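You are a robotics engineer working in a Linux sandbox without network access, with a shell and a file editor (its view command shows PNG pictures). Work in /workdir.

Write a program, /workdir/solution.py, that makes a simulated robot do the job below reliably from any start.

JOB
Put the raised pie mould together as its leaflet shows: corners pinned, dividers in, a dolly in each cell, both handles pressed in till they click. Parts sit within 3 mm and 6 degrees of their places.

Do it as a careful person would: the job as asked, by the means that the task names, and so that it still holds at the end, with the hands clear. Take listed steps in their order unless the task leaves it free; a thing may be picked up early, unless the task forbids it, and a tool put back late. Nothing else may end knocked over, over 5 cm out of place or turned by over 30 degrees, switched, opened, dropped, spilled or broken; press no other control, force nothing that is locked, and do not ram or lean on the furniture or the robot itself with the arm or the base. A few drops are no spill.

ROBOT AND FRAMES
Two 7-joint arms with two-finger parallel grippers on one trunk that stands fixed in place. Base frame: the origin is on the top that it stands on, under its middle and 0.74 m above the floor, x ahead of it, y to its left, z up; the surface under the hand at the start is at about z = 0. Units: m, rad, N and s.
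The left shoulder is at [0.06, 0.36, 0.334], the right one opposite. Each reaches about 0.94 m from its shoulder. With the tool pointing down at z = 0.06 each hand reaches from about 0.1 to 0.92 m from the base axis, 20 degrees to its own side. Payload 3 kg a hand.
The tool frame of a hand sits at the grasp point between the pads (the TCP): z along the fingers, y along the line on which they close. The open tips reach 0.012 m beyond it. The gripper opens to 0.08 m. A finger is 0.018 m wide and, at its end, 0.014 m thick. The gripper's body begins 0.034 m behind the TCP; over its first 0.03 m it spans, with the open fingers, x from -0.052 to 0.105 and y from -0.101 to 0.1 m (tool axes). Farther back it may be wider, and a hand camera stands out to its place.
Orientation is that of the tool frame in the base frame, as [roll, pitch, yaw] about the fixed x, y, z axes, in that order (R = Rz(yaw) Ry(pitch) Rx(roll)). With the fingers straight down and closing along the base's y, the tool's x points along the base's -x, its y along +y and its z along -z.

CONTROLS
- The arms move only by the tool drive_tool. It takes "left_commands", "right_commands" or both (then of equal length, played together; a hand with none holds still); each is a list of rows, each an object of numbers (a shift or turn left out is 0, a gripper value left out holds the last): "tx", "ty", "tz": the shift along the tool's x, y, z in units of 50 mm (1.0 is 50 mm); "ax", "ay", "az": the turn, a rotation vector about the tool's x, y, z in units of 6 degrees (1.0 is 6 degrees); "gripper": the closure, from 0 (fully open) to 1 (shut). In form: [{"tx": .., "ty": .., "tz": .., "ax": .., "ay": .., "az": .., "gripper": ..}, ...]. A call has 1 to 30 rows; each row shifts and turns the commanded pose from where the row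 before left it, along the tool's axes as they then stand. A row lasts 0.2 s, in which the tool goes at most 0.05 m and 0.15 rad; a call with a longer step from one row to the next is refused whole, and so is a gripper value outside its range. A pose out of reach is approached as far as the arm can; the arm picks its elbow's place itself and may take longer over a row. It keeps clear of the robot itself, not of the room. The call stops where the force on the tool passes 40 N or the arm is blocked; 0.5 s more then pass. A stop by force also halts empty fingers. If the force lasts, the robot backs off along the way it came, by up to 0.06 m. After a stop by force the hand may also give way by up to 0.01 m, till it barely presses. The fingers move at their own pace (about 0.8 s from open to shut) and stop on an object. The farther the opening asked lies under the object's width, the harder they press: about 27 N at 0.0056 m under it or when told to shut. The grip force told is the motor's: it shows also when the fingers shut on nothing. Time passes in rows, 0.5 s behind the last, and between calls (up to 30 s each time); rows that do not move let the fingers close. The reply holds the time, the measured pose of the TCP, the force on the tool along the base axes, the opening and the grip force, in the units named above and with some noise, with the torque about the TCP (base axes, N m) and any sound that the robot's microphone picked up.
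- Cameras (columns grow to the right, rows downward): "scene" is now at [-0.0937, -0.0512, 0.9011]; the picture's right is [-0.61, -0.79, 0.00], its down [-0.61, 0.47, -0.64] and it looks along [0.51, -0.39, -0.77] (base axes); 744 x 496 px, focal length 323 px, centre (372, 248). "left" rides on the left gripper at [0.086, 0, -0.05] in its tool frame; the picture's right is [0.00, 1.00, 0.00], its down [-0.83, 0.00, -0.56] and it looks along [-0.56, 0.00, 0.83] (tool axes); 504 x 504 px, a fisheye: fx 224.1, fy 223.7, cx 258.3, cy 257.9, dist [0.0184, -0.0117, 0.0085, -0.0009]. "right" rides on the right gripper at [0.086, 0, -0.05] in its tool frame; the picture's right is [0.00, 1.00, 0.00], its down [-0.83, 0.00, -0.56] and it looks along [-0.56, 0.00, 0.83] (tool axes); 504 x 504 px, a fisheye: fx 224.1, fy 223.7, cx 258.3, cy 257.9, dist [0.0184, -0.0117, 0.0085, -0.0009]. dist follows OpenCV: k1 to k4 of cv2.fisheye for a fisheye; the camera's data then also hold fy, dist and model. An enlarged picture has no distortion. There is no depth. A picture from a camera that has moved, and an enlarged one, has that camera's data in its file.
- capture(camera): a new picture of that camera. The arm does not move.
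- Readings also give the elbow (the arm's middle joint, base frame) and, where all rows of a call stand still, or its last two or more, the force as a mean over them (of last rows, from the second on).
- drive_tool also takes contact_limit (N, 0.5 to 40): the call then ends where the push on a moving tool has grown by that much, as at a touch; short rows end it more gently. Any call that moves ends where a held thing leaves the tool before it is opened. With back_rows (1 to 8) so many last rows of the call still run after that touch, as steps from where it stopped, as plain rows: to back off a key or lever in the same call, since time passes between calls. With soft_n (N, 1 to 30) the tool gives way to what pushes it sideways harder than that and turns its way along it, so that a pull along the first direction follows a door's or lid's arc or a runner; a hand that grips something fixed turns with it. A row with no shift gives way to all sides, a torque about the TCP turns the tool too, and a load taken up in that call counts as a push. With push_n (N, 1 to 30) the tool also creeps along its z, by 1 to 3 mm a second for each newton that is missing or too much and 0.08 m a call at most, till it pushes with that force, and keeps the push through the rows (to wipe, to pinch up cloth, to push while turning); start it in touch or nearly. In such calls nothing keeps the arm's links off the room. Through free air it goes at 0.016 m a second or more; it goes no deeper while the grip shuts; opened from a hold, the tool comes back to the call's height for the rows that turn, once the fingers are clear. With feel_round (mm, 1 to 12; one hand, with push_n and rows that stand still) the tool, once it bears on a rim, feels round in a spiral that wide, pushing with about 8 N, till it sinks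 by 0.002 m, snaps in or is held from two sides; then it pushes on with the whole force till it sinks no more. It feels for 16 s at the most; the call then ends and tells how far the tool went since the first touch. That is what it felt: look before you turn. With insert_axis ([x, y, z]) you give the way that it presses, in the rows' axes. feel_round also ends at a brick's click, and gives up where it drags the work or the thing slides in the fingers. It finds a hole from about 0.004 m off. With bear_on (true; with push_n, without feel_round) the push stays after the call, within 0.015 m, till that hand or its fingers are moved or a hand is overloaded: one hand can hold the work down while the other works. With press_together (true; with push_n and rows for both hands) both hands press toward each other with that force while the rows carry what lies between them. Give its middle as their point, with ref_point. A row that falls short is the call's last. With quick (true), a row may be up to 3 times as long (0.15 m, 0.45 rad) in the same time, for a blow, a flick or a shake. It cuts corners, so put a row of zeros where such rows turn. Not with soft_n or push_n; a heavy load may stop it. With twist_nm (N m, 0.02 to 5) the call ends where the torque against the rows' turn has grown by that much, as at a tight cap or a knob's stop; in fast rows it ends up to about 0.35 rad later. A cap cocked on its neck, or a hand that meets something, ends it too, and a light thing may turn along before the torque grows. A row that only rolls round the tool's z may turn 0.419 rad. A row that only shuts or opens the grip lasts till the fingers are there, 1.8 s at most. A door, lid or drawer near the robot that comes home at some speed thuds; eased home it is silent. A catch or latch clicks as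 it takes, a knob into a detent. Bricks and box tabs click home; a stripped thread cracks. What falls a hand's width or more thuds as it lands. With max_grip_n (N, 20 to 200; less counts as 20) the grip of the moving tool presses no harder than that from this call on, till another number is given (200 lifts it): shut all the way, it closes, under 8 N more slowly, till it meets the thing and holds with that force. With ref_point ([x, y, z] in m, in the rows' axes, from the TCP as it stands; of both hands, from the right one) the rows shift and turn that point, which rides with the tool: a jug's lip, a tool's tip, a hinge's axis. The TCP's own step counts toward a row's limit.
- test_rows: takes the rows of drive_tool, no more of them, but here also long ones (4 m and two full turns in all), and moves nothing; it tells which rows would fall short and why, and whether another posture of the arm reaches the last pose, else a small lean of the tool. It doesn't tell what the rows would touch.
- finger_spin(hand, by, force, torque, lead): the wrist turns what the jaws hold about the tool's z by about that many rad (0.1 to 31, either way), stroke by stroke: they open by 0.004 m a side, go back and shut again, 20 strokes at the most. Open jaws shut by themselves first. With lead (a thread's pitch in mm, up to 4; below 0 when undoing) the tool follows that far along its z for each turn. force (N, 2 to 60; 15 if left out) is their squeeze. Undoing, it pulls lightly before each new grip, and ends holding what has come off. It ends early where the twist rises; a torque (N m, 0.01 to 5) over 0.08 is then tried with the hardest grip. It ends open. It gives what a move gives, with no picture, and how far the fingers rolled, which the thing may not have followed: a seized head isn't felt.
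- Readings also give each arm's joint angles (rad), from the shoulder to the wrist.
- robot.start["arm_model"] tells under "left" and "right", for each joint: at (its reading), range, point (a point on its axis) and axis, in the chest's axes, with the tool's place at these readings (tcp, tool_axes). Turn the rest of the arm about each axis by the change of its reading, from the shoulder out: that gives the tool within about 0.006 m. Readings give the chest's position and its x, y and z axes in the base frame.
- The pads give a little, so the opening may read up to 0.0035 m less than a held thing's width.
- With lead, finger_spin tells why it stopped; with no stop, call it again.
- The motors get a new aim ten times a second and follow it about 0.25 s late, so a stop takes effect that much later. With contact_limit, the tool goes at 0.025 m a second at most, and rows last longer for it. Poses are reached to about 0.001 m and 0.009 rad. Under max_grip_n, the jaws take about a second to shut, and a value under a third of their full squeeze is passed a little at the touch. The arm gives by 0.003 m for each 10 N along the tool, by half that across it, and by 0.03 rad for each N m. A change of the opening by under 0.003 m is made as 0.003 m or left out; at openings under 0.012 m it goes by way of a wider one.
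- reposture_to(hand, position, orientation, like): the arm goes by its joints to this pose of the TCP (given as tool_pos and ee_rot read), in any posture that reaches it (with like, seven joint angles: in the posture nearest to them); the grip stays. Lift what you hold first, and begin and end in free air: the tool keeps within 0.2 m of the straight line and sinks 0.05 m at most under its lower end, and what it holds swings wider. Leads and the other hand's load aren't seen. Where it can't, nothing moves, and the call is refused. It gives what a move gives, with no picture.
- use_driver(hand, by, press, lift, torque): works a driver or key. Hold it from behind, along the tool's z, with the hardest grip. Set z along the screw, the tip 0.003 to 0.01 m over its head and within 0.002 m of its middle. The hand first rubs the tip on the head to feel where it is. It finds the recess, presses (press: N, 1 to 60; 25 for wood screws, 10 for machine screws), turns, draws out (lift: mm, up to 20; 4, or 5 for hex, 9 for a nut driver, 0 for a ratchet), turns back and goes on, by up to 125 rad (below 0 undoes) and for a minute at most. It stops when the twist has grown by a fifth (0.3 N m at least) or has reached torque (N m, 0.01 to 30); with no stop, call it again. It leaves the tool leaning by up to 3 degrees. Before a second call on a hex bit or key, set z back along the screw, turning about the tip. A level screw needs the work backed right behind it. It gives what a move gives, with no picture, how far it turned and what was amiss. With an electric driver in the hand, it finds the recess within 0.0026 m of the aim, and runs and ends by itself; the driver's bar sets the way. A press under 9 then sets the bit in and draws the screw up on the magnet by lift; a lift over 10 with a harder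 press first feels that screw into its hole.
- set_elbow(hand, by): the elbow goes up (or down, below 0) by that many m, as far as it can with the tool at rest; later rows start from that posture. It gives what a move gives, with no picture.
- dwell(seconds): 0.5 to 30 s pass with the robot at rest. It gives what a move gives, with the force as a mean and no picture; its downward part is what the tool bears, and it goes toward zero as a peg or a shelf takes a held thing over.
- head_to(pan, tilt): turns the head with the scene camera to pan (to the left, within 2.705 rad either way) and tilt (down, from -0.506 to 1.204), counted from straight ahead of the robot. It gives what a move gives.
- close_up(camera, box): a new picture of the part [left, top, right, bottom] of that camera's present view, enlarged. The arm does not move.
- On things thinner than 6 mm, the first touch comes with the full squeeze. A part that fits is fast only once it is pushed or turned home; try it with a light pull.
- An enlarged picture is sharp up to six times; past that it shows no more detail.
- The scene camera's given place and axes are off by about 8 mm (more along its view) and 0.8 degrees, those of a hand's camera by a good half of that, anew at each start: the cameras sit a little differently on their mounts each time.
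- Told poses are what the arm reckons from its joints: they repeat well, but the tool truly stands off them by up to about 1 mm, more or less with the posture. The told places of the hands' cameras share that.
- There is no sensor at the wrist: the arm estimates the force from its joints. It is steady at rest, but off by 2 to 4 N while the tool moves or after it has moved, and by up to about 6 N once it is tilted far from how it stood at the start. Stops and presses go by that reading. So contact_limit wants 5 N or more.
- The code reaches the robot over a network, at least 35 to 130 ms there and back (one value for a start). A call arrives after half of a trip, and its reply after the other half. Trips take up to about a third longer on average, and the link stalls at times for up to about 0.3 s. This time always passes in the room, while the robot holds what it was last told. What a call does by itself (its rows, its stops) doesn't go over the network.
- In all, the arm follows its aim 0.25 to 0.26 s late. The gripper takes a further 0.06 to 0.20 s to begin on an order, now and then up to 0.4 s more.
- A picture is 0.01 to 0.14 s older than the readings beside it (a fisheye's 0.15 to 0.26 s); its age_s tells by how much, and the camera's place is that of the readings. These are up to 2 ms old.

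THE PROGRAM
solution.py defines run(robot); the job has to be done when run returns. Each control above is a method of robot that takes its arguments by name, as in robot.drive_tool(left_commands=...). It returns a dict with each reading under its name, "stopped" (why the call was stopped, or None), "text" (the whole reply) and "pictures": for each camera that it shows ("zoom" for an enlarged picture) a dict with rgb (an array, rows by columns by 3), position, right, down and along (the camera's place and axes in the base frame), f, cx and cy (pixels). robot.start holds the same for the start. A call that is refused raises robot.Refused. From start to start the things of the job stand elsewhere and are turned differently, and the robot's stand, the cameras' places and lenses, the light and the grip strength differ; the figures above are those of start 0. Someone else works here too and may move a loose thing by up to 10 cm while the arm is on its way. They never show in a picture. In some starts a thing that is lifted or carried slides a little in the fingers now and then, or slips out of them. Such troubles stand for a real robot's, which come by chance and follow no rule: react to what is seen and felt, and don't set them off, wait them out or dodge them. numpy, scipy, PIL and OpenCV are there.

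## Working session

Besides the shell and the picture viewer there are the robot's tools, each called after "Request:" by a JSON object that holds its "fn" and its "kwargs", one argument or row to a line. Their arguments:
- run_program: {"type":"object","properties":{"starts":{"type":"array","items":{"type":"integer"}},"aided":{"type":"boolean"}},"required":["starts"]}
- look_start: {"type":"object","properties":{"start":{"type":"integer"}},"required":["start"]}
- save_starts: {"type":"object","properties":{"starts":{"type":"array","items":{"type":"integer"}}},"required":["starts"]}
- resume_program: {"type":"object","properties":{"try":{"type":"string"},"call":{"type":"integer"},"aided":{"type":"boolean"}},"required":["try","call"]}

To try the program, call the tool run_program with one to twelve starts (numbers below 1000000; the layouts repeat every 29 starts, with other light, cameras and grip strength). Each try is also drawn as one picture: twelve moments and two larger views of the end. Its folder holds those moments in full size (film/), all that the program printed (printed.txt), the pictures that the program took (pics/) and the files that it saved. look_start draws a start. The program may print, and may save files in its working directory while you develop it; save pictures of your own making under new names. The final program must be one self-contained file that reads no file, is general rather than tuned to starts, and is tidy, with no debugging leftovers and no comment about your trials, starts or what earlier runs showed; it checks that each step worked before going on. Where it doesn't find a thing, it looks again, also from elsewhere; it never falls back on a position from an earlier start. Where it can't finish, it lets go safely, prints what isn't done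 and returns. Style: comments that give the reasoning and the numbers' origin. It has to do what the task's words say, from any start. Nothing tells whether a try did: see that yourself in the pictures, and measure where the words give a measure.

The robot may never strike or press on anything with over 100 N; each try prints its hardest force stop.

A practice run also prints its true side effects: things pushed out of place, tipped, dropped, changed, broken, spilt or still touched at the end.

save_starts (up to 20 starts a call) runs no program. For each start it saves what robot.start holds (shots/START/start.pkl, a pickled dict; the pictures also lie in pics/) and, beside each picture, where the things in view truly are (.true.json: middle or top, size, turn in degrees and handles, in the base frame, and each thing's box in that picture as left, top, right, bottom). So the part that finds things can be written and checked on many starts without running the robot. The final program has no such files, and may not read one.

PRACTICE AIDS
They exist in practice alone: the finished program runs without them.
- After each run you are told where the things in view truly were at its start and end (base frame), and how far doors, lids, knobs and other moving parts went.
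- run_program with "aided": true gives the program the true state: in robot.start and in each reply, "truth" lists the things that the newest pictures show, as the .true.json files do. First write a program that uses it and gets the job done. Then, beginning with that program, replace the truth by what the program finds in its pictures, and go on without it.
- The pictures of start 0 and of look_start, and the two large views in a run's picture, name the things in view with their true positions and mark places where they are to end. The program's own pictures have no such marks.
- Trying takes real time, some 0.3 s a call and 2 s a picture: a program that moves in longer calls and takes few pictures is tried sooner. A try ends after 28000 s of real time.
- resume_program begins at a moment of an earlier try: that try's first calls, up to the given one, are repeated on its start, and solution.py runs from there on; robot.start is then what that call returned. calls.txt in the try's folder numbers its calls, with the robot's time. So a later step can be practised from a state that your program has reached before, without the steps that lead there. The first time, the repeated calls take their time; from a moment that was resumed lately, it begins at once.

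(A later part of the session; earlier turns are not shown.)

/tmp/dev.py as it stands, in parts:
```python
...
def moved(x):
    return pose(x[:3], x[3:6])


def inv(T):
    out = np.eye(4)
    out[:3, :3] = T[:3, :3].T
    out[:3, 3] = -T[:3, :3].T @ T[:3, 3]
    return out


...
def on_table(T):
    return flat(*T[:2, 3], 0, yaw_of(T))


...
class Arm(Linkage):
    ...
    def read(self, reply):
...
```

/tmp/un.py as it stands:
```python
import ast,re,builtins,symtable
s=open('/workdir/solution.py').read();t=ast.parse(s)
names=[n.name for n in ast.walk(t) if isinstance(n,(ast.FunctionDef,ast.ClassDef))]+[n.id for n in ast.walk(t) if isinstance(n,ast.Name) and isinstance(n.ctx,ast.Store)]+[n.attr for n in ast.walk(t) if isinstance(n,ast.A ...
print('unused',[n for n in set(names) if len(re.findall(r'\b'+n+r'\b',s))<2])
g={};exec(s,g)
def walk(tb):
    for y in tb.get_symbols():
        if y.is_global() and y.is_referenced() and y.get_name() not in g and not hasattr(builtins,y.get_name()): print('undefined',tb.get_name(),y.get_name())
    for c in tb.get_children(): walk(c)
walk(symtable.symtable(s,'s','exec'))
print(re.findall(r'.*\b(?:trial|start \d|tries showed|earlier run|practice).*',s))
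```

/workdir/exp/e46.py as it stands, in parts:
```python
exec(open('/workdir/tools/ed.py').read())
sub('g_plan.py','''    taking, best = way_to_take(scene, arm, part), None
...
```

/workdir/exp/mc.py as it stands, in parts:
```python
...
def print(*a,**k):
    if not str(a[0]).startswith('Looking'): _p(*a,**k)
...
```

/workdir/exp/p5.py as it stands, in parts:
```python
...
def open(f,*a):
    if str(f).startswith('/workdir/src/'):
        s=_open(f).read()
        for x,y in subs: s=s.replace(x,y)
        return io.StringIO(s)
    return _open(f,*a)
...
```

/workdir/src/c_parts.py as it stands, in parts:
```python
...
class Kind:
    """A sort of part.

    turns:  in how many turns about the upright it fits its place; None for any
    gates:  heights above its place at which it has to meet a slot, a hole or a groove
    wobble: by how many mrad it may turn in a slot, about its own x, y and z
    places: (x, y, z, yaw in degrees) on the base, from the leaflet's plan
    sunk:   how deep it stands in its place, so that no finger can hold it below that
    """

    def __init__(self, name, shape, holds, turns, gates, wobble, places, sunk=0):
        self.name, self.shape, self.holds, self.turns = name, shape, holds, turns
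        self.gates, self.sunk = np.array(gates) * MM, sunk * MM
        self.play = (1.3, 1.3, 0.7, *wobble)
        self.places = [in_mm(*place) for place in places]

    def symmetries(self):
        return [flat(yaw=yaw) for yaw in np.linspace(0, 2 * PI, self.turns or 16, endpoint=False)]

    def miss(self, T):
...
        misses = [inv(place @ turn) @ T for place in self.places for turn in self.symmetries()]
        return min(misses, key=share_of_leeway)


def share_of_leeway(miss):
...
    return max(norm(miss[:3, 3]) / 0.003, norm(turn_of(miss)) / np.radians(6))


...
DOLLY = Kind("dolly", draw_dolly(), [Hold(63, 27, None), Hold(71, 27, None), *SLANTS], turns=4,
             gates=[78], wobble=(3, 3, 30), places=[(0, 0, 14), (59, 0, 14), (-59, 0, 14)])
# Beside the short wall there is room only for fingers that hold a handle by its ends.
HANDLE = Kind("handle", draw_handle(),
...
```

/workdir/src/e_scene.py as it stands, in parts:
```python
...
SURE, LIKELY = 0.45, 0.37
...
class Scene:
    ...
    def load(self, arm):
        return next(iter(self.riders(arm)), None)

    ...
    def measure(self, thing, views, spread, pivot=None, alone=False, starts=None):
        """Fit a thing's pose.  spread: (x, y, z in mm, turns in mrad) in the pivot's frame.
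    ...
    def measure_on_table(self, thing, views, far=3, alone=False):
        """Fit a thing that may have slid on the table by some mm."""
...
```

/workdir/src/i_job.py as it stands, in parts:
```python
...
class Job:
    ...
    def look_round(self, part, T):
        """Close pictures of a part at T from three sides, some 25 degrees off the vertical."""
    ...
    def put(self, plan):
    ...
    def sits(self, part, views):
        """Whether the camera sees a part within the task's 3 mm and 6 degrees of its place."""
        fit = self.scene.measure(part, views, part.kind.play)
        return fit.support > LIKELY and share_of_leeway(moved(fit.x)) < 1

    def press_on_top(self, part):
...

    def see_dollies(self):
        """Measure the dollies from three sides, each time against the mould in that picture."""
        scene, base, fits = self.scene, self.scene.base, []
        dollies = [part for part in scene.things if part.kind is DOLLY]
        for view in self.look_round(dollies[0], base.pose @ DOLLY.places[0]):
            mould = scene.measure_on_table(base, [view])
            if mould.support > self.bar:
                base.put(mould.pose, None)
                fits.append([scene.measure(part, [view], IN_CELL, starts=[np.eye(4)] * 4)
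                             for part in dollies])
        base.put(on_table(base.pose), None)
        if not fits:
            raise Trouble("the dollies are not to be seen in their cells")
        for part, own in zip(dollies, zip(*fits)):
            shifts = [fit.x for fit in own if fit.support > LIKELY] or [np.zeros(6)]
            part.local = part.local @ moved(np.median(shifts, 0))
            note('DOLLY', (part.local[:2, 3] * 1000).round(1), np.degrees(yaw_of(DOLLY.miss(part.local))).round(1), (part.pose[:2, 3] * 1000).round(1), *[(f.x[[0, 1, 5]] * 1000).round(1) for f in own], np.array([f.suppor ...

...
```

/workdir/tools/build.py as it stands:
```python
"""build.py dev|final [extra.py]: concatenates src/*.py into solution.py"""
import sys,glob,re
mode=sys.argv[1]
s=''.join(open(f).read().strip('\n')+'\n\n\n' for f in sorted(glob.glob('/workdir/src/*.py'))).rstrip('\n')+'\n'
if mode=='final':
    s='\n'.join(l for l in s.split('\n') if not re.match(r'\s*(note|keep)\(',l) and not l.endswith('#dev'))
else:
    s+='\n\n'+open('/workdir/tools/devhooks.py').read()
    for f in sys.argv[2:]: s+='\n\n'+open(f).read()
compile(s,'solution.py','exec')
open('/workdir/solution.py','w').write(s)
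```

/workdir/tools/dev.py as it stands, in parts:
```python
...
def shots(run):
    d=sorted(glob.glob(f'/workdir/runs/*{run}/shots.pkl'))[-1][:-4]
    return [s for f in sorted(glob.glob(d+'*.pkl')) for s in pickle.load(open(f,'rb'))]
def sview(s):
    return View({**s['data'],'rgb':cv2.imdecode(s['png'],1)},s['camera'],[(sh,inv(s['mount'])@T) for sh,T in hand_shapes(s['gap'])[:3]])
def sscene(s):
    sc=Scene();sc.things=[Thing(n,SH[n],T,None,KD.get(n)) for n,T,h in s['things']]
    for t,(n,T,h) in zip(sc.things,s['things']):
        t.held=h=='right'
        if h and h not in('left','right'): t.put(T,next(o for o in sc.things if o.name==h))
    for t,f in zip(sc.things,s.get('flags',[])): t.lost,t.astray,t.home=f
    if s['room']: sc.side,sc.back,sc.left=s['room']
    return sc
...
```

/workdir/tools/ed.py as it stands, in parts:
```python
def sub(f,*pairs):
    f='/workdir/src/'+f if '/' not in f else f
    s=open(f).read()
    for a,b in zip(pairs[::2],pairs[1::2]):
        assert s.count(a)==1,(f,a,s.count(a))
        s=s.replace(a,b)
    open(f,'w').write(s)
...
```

View /workdir/view/a.png

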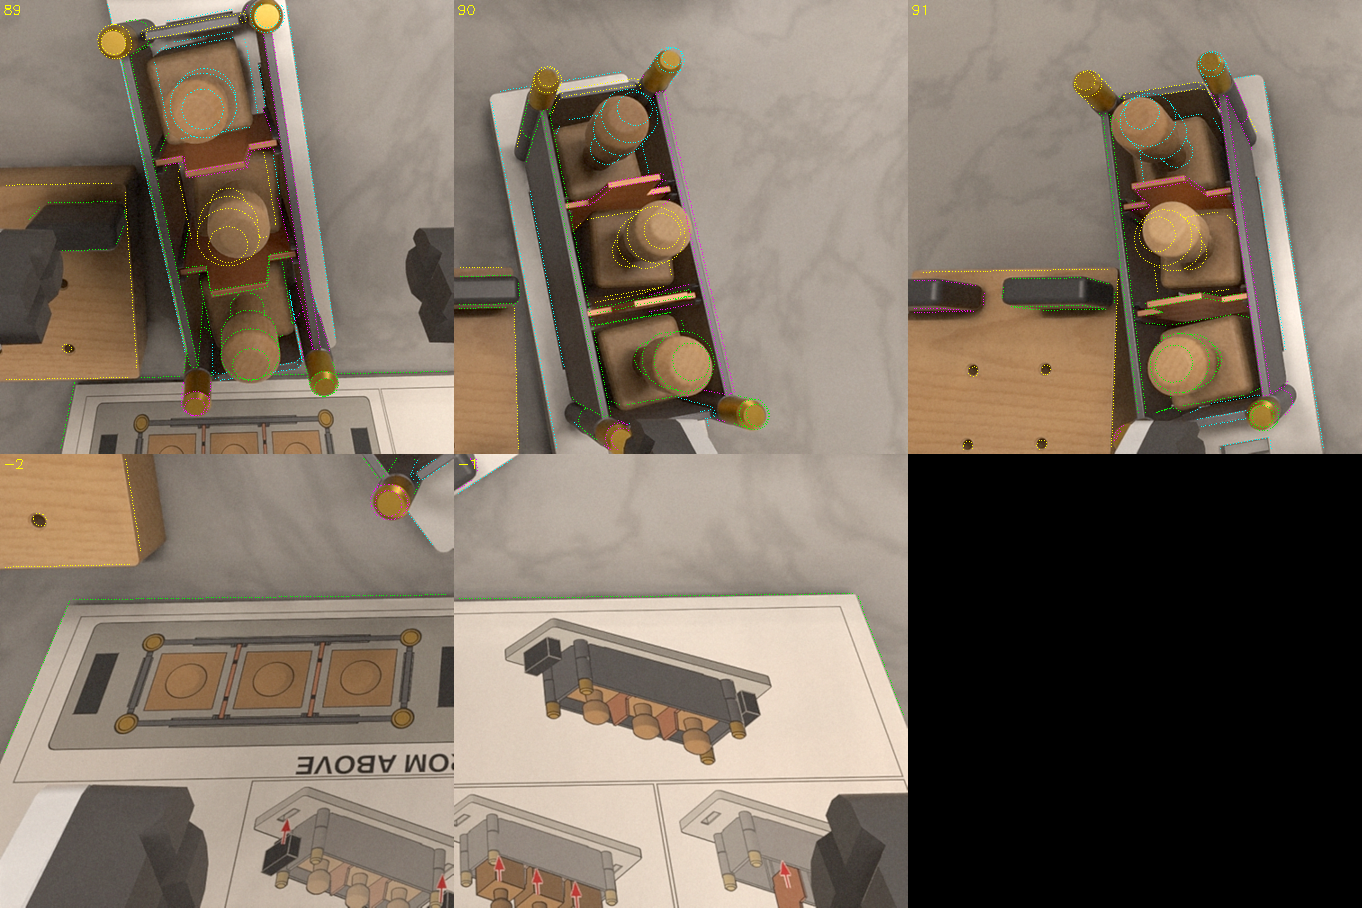

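```bash
cd /workdir && grep -n "passed its limit at \(113\|72\|5.\) N" runs/0[4-6]*/log.txt | cut -c1-130; cat > exp/do6.py <<'E'
exec(open('/workdir/tools/dev.py').read())
np.set_printoptions(precision=1,suppress=True)
s=shots('066_start241')[-2];im=cv2.imdecode(s['png'],1)
src=(np.array([(154,642),(410,637),(402,718),(126,724)])-(0,454))/.9
dst=np.array([(-90,-32),(90,-32),(90,32),(-90,32)])*5+(600,250)
for it in range(3):
    H=cv2.getPerspectiveTransform(src.astype(np.float32),dst.astype(np.float32));w=cv2.warpPerspective(im,H,(1200,500),flags=cv2.INTER_CUBIC)
    warm=w[...,0].astype(float)-w[...,2];C=[]
    for x,y in dst:
        p=warm[y-42:y+43,x-42:x+43];m=p>(p.max()+np.percentile(p,10))/2-8;yy,xx=np.nonzero(m);k=np.hypot(xx-42,yy-42)<42
        c=cv2.minEnclosingCircle(np.c_[xx[k],yy[k]].astype(np.float32))[0];C.append((x-42+c[0],y-42+c[1]))
    src=cv2.perspectiveTransform(np.array([C],np.float32),np.linalg.inv(H))[0]
prof=np.r_[warm[150:170],warm[330:350]].mean(0);t=(prof[600]+prof[20])/2
e=(np.flatnonzero(np.diff(prof>t))+.5-600)/5;print(e)
cv2.imwrite('/workdir/view/a.png',w[...,::-1])
E
python exp/do6.py
```

```text
runs/043_start140/log.txt:317:[68] STOP stopped in row 1 (right hand): the force on the tool passed its limit at 55 N (the reading
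runs/043_start140/log.txt:468:[96] STOP stopped in row 1 (right hand): the force on the tool passed its limit at 54 N (the reading
runs/044_start151/log.txt:671:[74] STOP stopped (right hand): the force on the tool passed its limit at 113 N (the readings are fr
runs/050_start192/log.txt:946:[155] STOP stopped (right hand): the force on the tool passed its limit at 72 N (the readings are fr
[-81.3 -36.3 -30.3 -27.3 -22.3  22.7  27.7  30.7  36.7  81.7]
```

View /workdir/view/a.png

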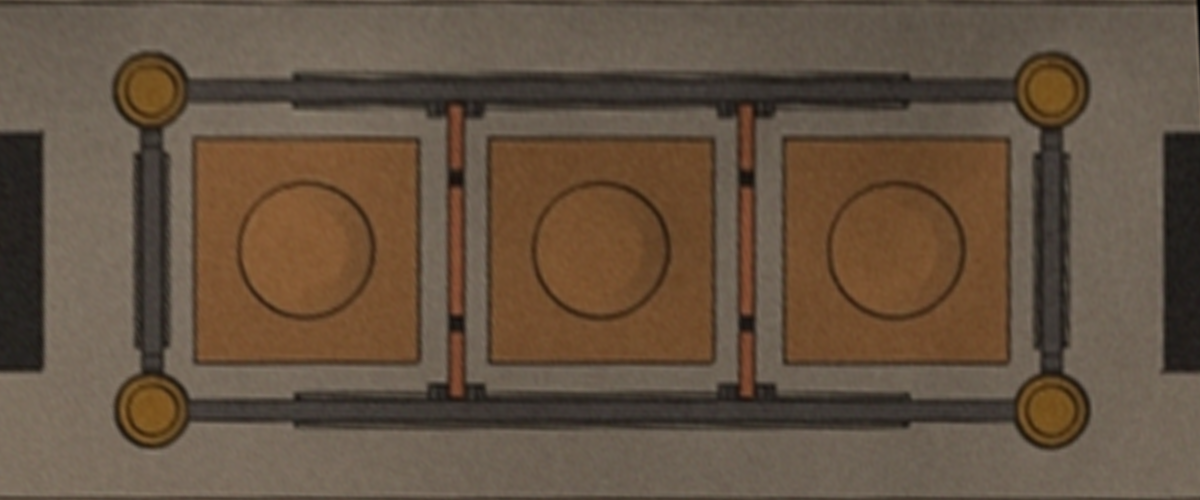

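```bash
cd /workdir; sed -n 655,673p runs/044_start151/log.txt | grep -v "   fit" | cut -c1-190; grep -c "harness\|_drop\|deliber" runs/044_start151/solution.py; tail -12 runs/044_start151/solution.py | cut -c1-140; echo; sed -n 925,948p runs/050_start192/log.txt | grep -v "   fit" | cut -c1-190; grep -n "play" src/*.py | cut -c1-150
```

```text
[71] route 0
[72] route 0
[73] route 0
[74]    hunt short wall [0.24 0.16] [0.297 0.015 0.044]
[74] SEEK short wall [0.296 0.015 0.044] [0.001 0.005 1.   ] 0 0
[74]    hunt short wall [0.12 0.09 0.09 0.08] [ 0.624 -0.578  0.039]
[74]    hunt short wall [0.03 0.03 0.02 0.01] [ 0.698 -0.392  0.032]
[74] route 69
[74] STOP stopped (right hand): the force on the tool passed its limit at 113 N (the readings are from after the stop); the commanded pose is now the measured o [4.  2.2 2.9] 0.08
[74] TROUBLE the arm was stopped on its way
[74] route 0
2
        if R.random()<.5:
            mode='transit';path=[arm.q]+Route(self.room(arm),arm.q,plan.over_place).find();k=R.integers(len(path)-1)
            for q in path[1:k+1]+[path[k]+R.random()*(path[k+1]-path[k])]: arm.go(q)
            arm.over=None
        else: arm.line(raised(arm.aim,-R.uniform(0,max(part.pose[2,3]-.06,0))))
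        note('DROP',part.name,mode,part.pose[:3,3],_state['time']);arm.open_to(part.width+.008);arm.open_to(0);self.feel_grip()
    return _put(self,plan)
Job.put=_dropping
DROPS=['short wall','long wall','divider','dolly','handle']
_print=print
def print(*a,**k):
    if k or not str(a[0]).startswith('Looking'): _print(*a,**k)

[149]    seat [-4.077 -0.015  0.49 ] [ 0.8  0.7 -0.6]
[149] route 0
[150] route 0
[151] route 0
[152] route 0
[153] MOVE handle base [0.12 0.  ] cost 11.9 lean -0.10 [ 1.1  1.  -1.7  2.6  1.3  1.2 -1.3] [ 1.3  0.5 -1.5  3.   2.3  0.5 -2.4] t 1259.5
[153] route 7
[153] off posture [-0.013 -0.053  0.02   0.002 -0.033 -0.044  0.019] 0.016285604155749225
[155]       miss [-0.1  0.  -0.3] lag [-0.8  0.2] [2. 4. 1.] [1.  1.8 0.7]
[155]    gap 0.0475 [1.  1.8 0.7]
[155] route 417
[155] off posture [ 0.008  0.056  0.012  0.01  -0.012  0.045  0.049] 0.019553621839782896
[155] STOP stopped (right hand): the force on the tool passed its limit at 72 N (the readings are from after the stop); the commanded pose is now the measured on [-0.5  3.4  2.5] 0.0475
[155] TROUBLE the arm was stopped on its way
[155] route 0
src/c_parts.py:200:        self.play = (1.3, 1.3, 0.7, *wobble)
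src/e_scene.py:12:IN_CELL = (2.5, 2.5, 0, 0, 0, 50)  # a dolly has 6 mm of play to each side
src/e_stray.py:199:            fits.append(scene.measure(part, top.nearest(T), part.kind.play))
src/g_plan.py:89:    def __init__(self, scene, arm, part, play, least):
src/g_plan.py:90:        self.room = functools.cache(lambda width: Room(scene, arm, width + play, without=part))
src/i_job.py:180:            fit = functools.partial(scene.measure, part, spread=part.kind and part.kind.play)
src/i_job.py:236:            if fit.support < self.bar:  # what stands in it has some play
src/i_job.py:311:        fit = (scene.measure(part, [view], part.kind.play) if slotted else
src/i_job.py:470:        if holder:  # by its own edges: what stands in it has half a millimetre of play
src/i_job.py:563:        fit = self.scene.measure(part, views, part.kind.play)
```

```bash
cd /workdir && python - <<'E'
exec(open('tools/ed.py').read())
sub('e_scene.py',"""IN_CELL = (2.5, 2.5, 0, 0, 0, 50)  # a dolly has 6 mm of play to each side
""","")
sub('c_parts.py',"""    sunk:   how deep it stands in its place, so that no finger can hold it below that
""","""    sunk:   how deep it stands in its place, so that no finger can hold it below that
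    slack:  by how many mm it may be seen off its place; a dolly's cell has 6 mm to spare
""","places, sunk=0):","places, sunk=0, slack=1.3):","(1.3, 1.3, 0.7, *wobble)","(slack, slack, 0.7, *wobble)",
"""             gates=[78], wobble=(3, 3, 30), places=[(0, 0, 14), (59, 0, 14), (-59, 0, 14)])
""","""             gates=[78], wobble=(3, 3, 50), places=[(x, 0, 14) for x in (0, 59, -59)], slack=2.5)
""")
s=open('src/i_job.py').read()
a=s.index("    def see_dollies(self):");b=s.index("        base.put(on_table(base.pose), None)\n        if not fits")
s=s[:a]+'''    def see_dollies(self):
        """Measure the dollies from three sides, each time against the mould in that picture."""
        scene, base, fits = self.scene, self.scene.base, []
        dollies = [part for part in scene.things if part.kind is DOLLY]
        standing = np.multiply(DOLLY.play, (1, 1, 0, 0, 0, 1))
        for view in self.look_round(dollies[0], base.pose @ DOLLY.places[0]):
            mould = scene.measure_on_table(base, [view])
            if mould.support > self.bar - 0.08:  # dollies off their places take that much
                base.put(mould.pose, None)
                fits.append([scene.measure(part, [view], standing, starts=[np.eye(4)] * 4)
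                             for part in dollies])
'''+s[b:]
open('src/i_job.py','w').write(s)
sub('i_job.py','''        """Whether the camera sees a part within the task's 3 mm and 6 degrees of its place."""
        fit = self.scene.measure(part, views, part.kind.play)
        return fit.support > LIKELY and share_of_leeway(moved(fit.x)) < 1
''','''        """Whether the camera sees a part down in its place; the dollies are centred later."""
        fit = self.scene.measure(part, views, part.kind.play)
        return fit.support > LIKELY and (part.kind is DOLLY or share_of_leeway(moved(fit.x)) < 1)
''')
E
cat > exp/do7.py <<'E'
exec(open('/workdir/tools/dev.py').read())
note=lambda *a:None
np.set_printoptions(precision=2,suppress=True,linewidth=200)
R=[r for r in pickle.load(open('/tmp/do1.pkl','rb')) if r['f'][:3] in ('062','066','059')];out=[];last=None
for r in R:
    if r['f']!=last: S=shots(r['f']);last=r['f']
    if r['shot']>=len(S): continue
    s=S[r['shot']-1];sc=sscene(s)
    d=min((t for t in sc.things if t.kind is DOLLY and t.holder and t.holder.name=='base'),key=lambda t:abs(t.local[0,3]-r['place']))
    f=sc.measure(d,[sview(s)],DOLLY.play);out.append((r['sup'],f.support))
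    if r['f'][:3]=='066' or f.support<.42: print(r['f'],r['sup'],round(f.support,2),(f.x*1000).round(1))
print(np.percentile(out,[0,5,50],axis=0))
E
python exp/do1.py > /dev/null; OMP_NUM_THREADS=1 timeout 550 python exp/do7.py
```

```text
066_start233 0.48 0.62 [  3.3   4.   -0.6   1.5   4.  -67.8]
066_start233 0.47 0.48 [-2.4 -0.9  0.5 -0.5 -1.   0.8]
066_start233 0.57 0.57 [-2.8  3.2  0.4  1.8  2.9  8.2]
066_start234 0.26 0.57 [ -4.2   3.7  -0.2   1.    1.  -67.5]
066_start234 0.53 0.57 [ -4.2   1.7   0.8   0.1  -4.7 -28.7]
066_start234 0.41 0.51 [ -4.    3.2  -0.    2.7   2.2 -29.9]
066_start239 0.58 0.59 [-2.2  0.3  0.2  4.6  3.  68.4]
066_start239 0.53 0.53 [ 2.5 -2.6  0.5  8.7  3.5 36.2]
066_start239 0.5 0.5 [-0.3  1.8 -0.5  0.9 -1.  23.7]
066_start241 0.6 0.6 [-0.  -1.2 -0.1 -0.1 -0.3 71.6]
066_start241 0.31 0.56 [   5.1    3.4    0.4   -0.4    1.9 -102.8]
066_start241 0.59 0.59 [ 3.9  1.5  0.3 -0.6 -2.7 55.2]
[[0.26 0.42]
 [0.42 0.46]
 [0.54 0.56]]
```

```bash
cd /workdir && python tools/build.py final && awk 'length>100' solution.py | head -3; python /tmp/un.py | head -1; grep -n "note(\|_state\|keep(" solution.py | head -3; diff bak/solution_064.py solution.py; rm -rf bak/src_067 && cp -r src bak/src_067 && cp solution.py bak/solution_067.py && md5sum solution.py
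```

```text
unused ['__call__']
410a411
>     slack:  by how many mm it may be seen off its place; a dolly's cell has 6 mm to spare
413c414
<     def __init__(self, name, shape, holds, turns, gates, wobble, places, sunk=0):
---
>     def __init__(self, name, shape, holds, turns, gates, wobble, places, sunk=0, slack=1.3):
416c417
<         self.play = (1.3, 1.3, 0.7, *wobble)
---
>         self.play = (slack, slack, 0.7, *wobble)
421a423,432
>     def miss(self, T):
>         """How a part that stands at T on the base is shifted and turned from its place."""
>         misses = [inv(place @ turn) @ T for place in self.places for turn in self.symmetries()]
>         return min(misses, key=share_of_leeway)
> 
> 
> def share_of_leeway(miss):
>     """How much of the task's 3 mm or 6 degrees a miss uses up."""
>     return max(norm(miss[:3, 3]) / 0.003, norm(turn_of(miss)) / np.radians(6))
> 
444c455
<              gates=[78], wobble=(3, 3, 30), places=[(0, 0, 14), (59, 0, 14), (-59, 0, 14)])
---
>              gates=[78], wobble=(3, 3, 50), places=[(x, 0, 14) for x in (0, 59, -59)], slack=2.5)
2746c2757
<         """Whether the camera sees a part within the task's 3 mm and 6 degrees of its place."""
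---
>         """Whether the camera sees a part down in its place; the dollies are centred later."""
2748c2759
<         return fit.support > LIKELY and norm(fit.x[:3]) < 0.003 and norm(fit.x[3:]) < np.radians(6)
---
>         return fit.support > LIKELY and (part.kind is DOLLY or share_of_leeway(moved(fit.x)) < 1)
2783a2795,2839
>     def see_dollies(self):
>         """Measure the dollies from three sides, each time against the mould in that picture."""
>         scene, base, fits = self.scene, self.scene.base, []
>         dollies = [part for part in scene.things if part.kind is DOLLY]
>         standing = np.multiply(DOLLY.play, (1, 1, 0, 0, 0, 1))
>         for view in self.look_round(dollies[0], base.pose @ DOLLY.places[0]):
>             mould = scene.measure_on_table(base, [view])
>             if mould.support > self.bar - 0.08:  # dollies off their places take that much
>                 base.put(mould.pose, None)
>                 fits.append([scene.measure(part, [view], standing, starts=[np.eye(4)] * 4)
>                              for part in dollies])
>         base.put(on_table(base.pose), None)
>         if not fits:
>             raise Trouble("the dollies are not to be seen in their cells")
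>         for part, own in zip(dollies, zip(*fits)):
>             shifts = [fit.x for fit in own if fit.support > LIKELY] or [np.zeros(6)]
>             part.local = part.local @ moved(np.median(shifts, 0))
> 
>     def shift(self, part):
>         """Lift a dolly a little and set it down in the middle of its cell."""
>         arm, base = self.arm, self.scene.base
>         place = part.local @ inv(DOLLY.miss(part.local))
>         plan = plan_transfer(self.scene, arm, part, base, [place])
>         if plan and self.grasp(plan) is not None:
>             miss = (inv(arm.tool) @ part.pose @ plan.grip)[:3, 3] * [1, 0, 1]  # the pads centre it
>             self.lower(base.pose @ place @ plan.grip @ pose(-miss), np.zeros(3), 0.0007)
>             arm.line(arm.tool)
>             self.let_go(part.corners()[:, 2].max(), plan.width)
>             self.rise()
> 
>     def adrift(self, share):
>         """The dollies in the mould that use up more than this share of the task's leeway."""
>         return [part for part in self.scene.riders(self.scene.base)
>                 if part.kind is DOLLY and share_of_leeway(DOLLY.miss(part.local)) > share]
> 
>     def centre_dollies(self):
>         """Slots and holes guide the other parts, but a dolly stays wherever it was set down."""
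>         self.see_dollies()
>         for share in 0.5, 0.6, 0.7:  # the rest is left for the camera's error
>             adrift = self.adrift(share)
>             for part in adrift:
>                 self.shift(part)
>             if adrift:
>                 self.see_dollies()
> 
2910a2967
>         kind = None
2912,2920c2969,2983
<             if not self.undone():
<                 return
<             kind = self.undone()[0].kind
<             one_waits = [part.astray for part in self.scene.loose(kind)] == [False]
<             if kind in towing and one_waits and not self.held:
<                 towing.remove(kind)
<                 self.persist(self.make_room)
<             self.persist(functools.partial(self.work_on, kind))
<         raise Trouble("the work does not get on")
---
>             before, kind = kind, next((part.kind for part in self.undone()), None)
>             if kind is not before and before in (DOLLY, HANDLE):  # the handles may jolt them
>                 self.persist(self.centre_dollies)
>             elif kind:
>                 one_waits = [part.astray for part in self.scene.loose(kind)] == [False]
>                 if kind in towing and one_waits and not self.held:
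>                     towing.remove(kind)
>                     self.persist(self.make_room)
>                 self.persist(functools.partial(self.work_on, kind))
>             else:
>                 break
>         for part in self.adrift(1):
>             part.home = False
>         if self.undone():
>             raise Trouble("the work does not get on")
32d9663d132149400787001964810901  solution.py
```

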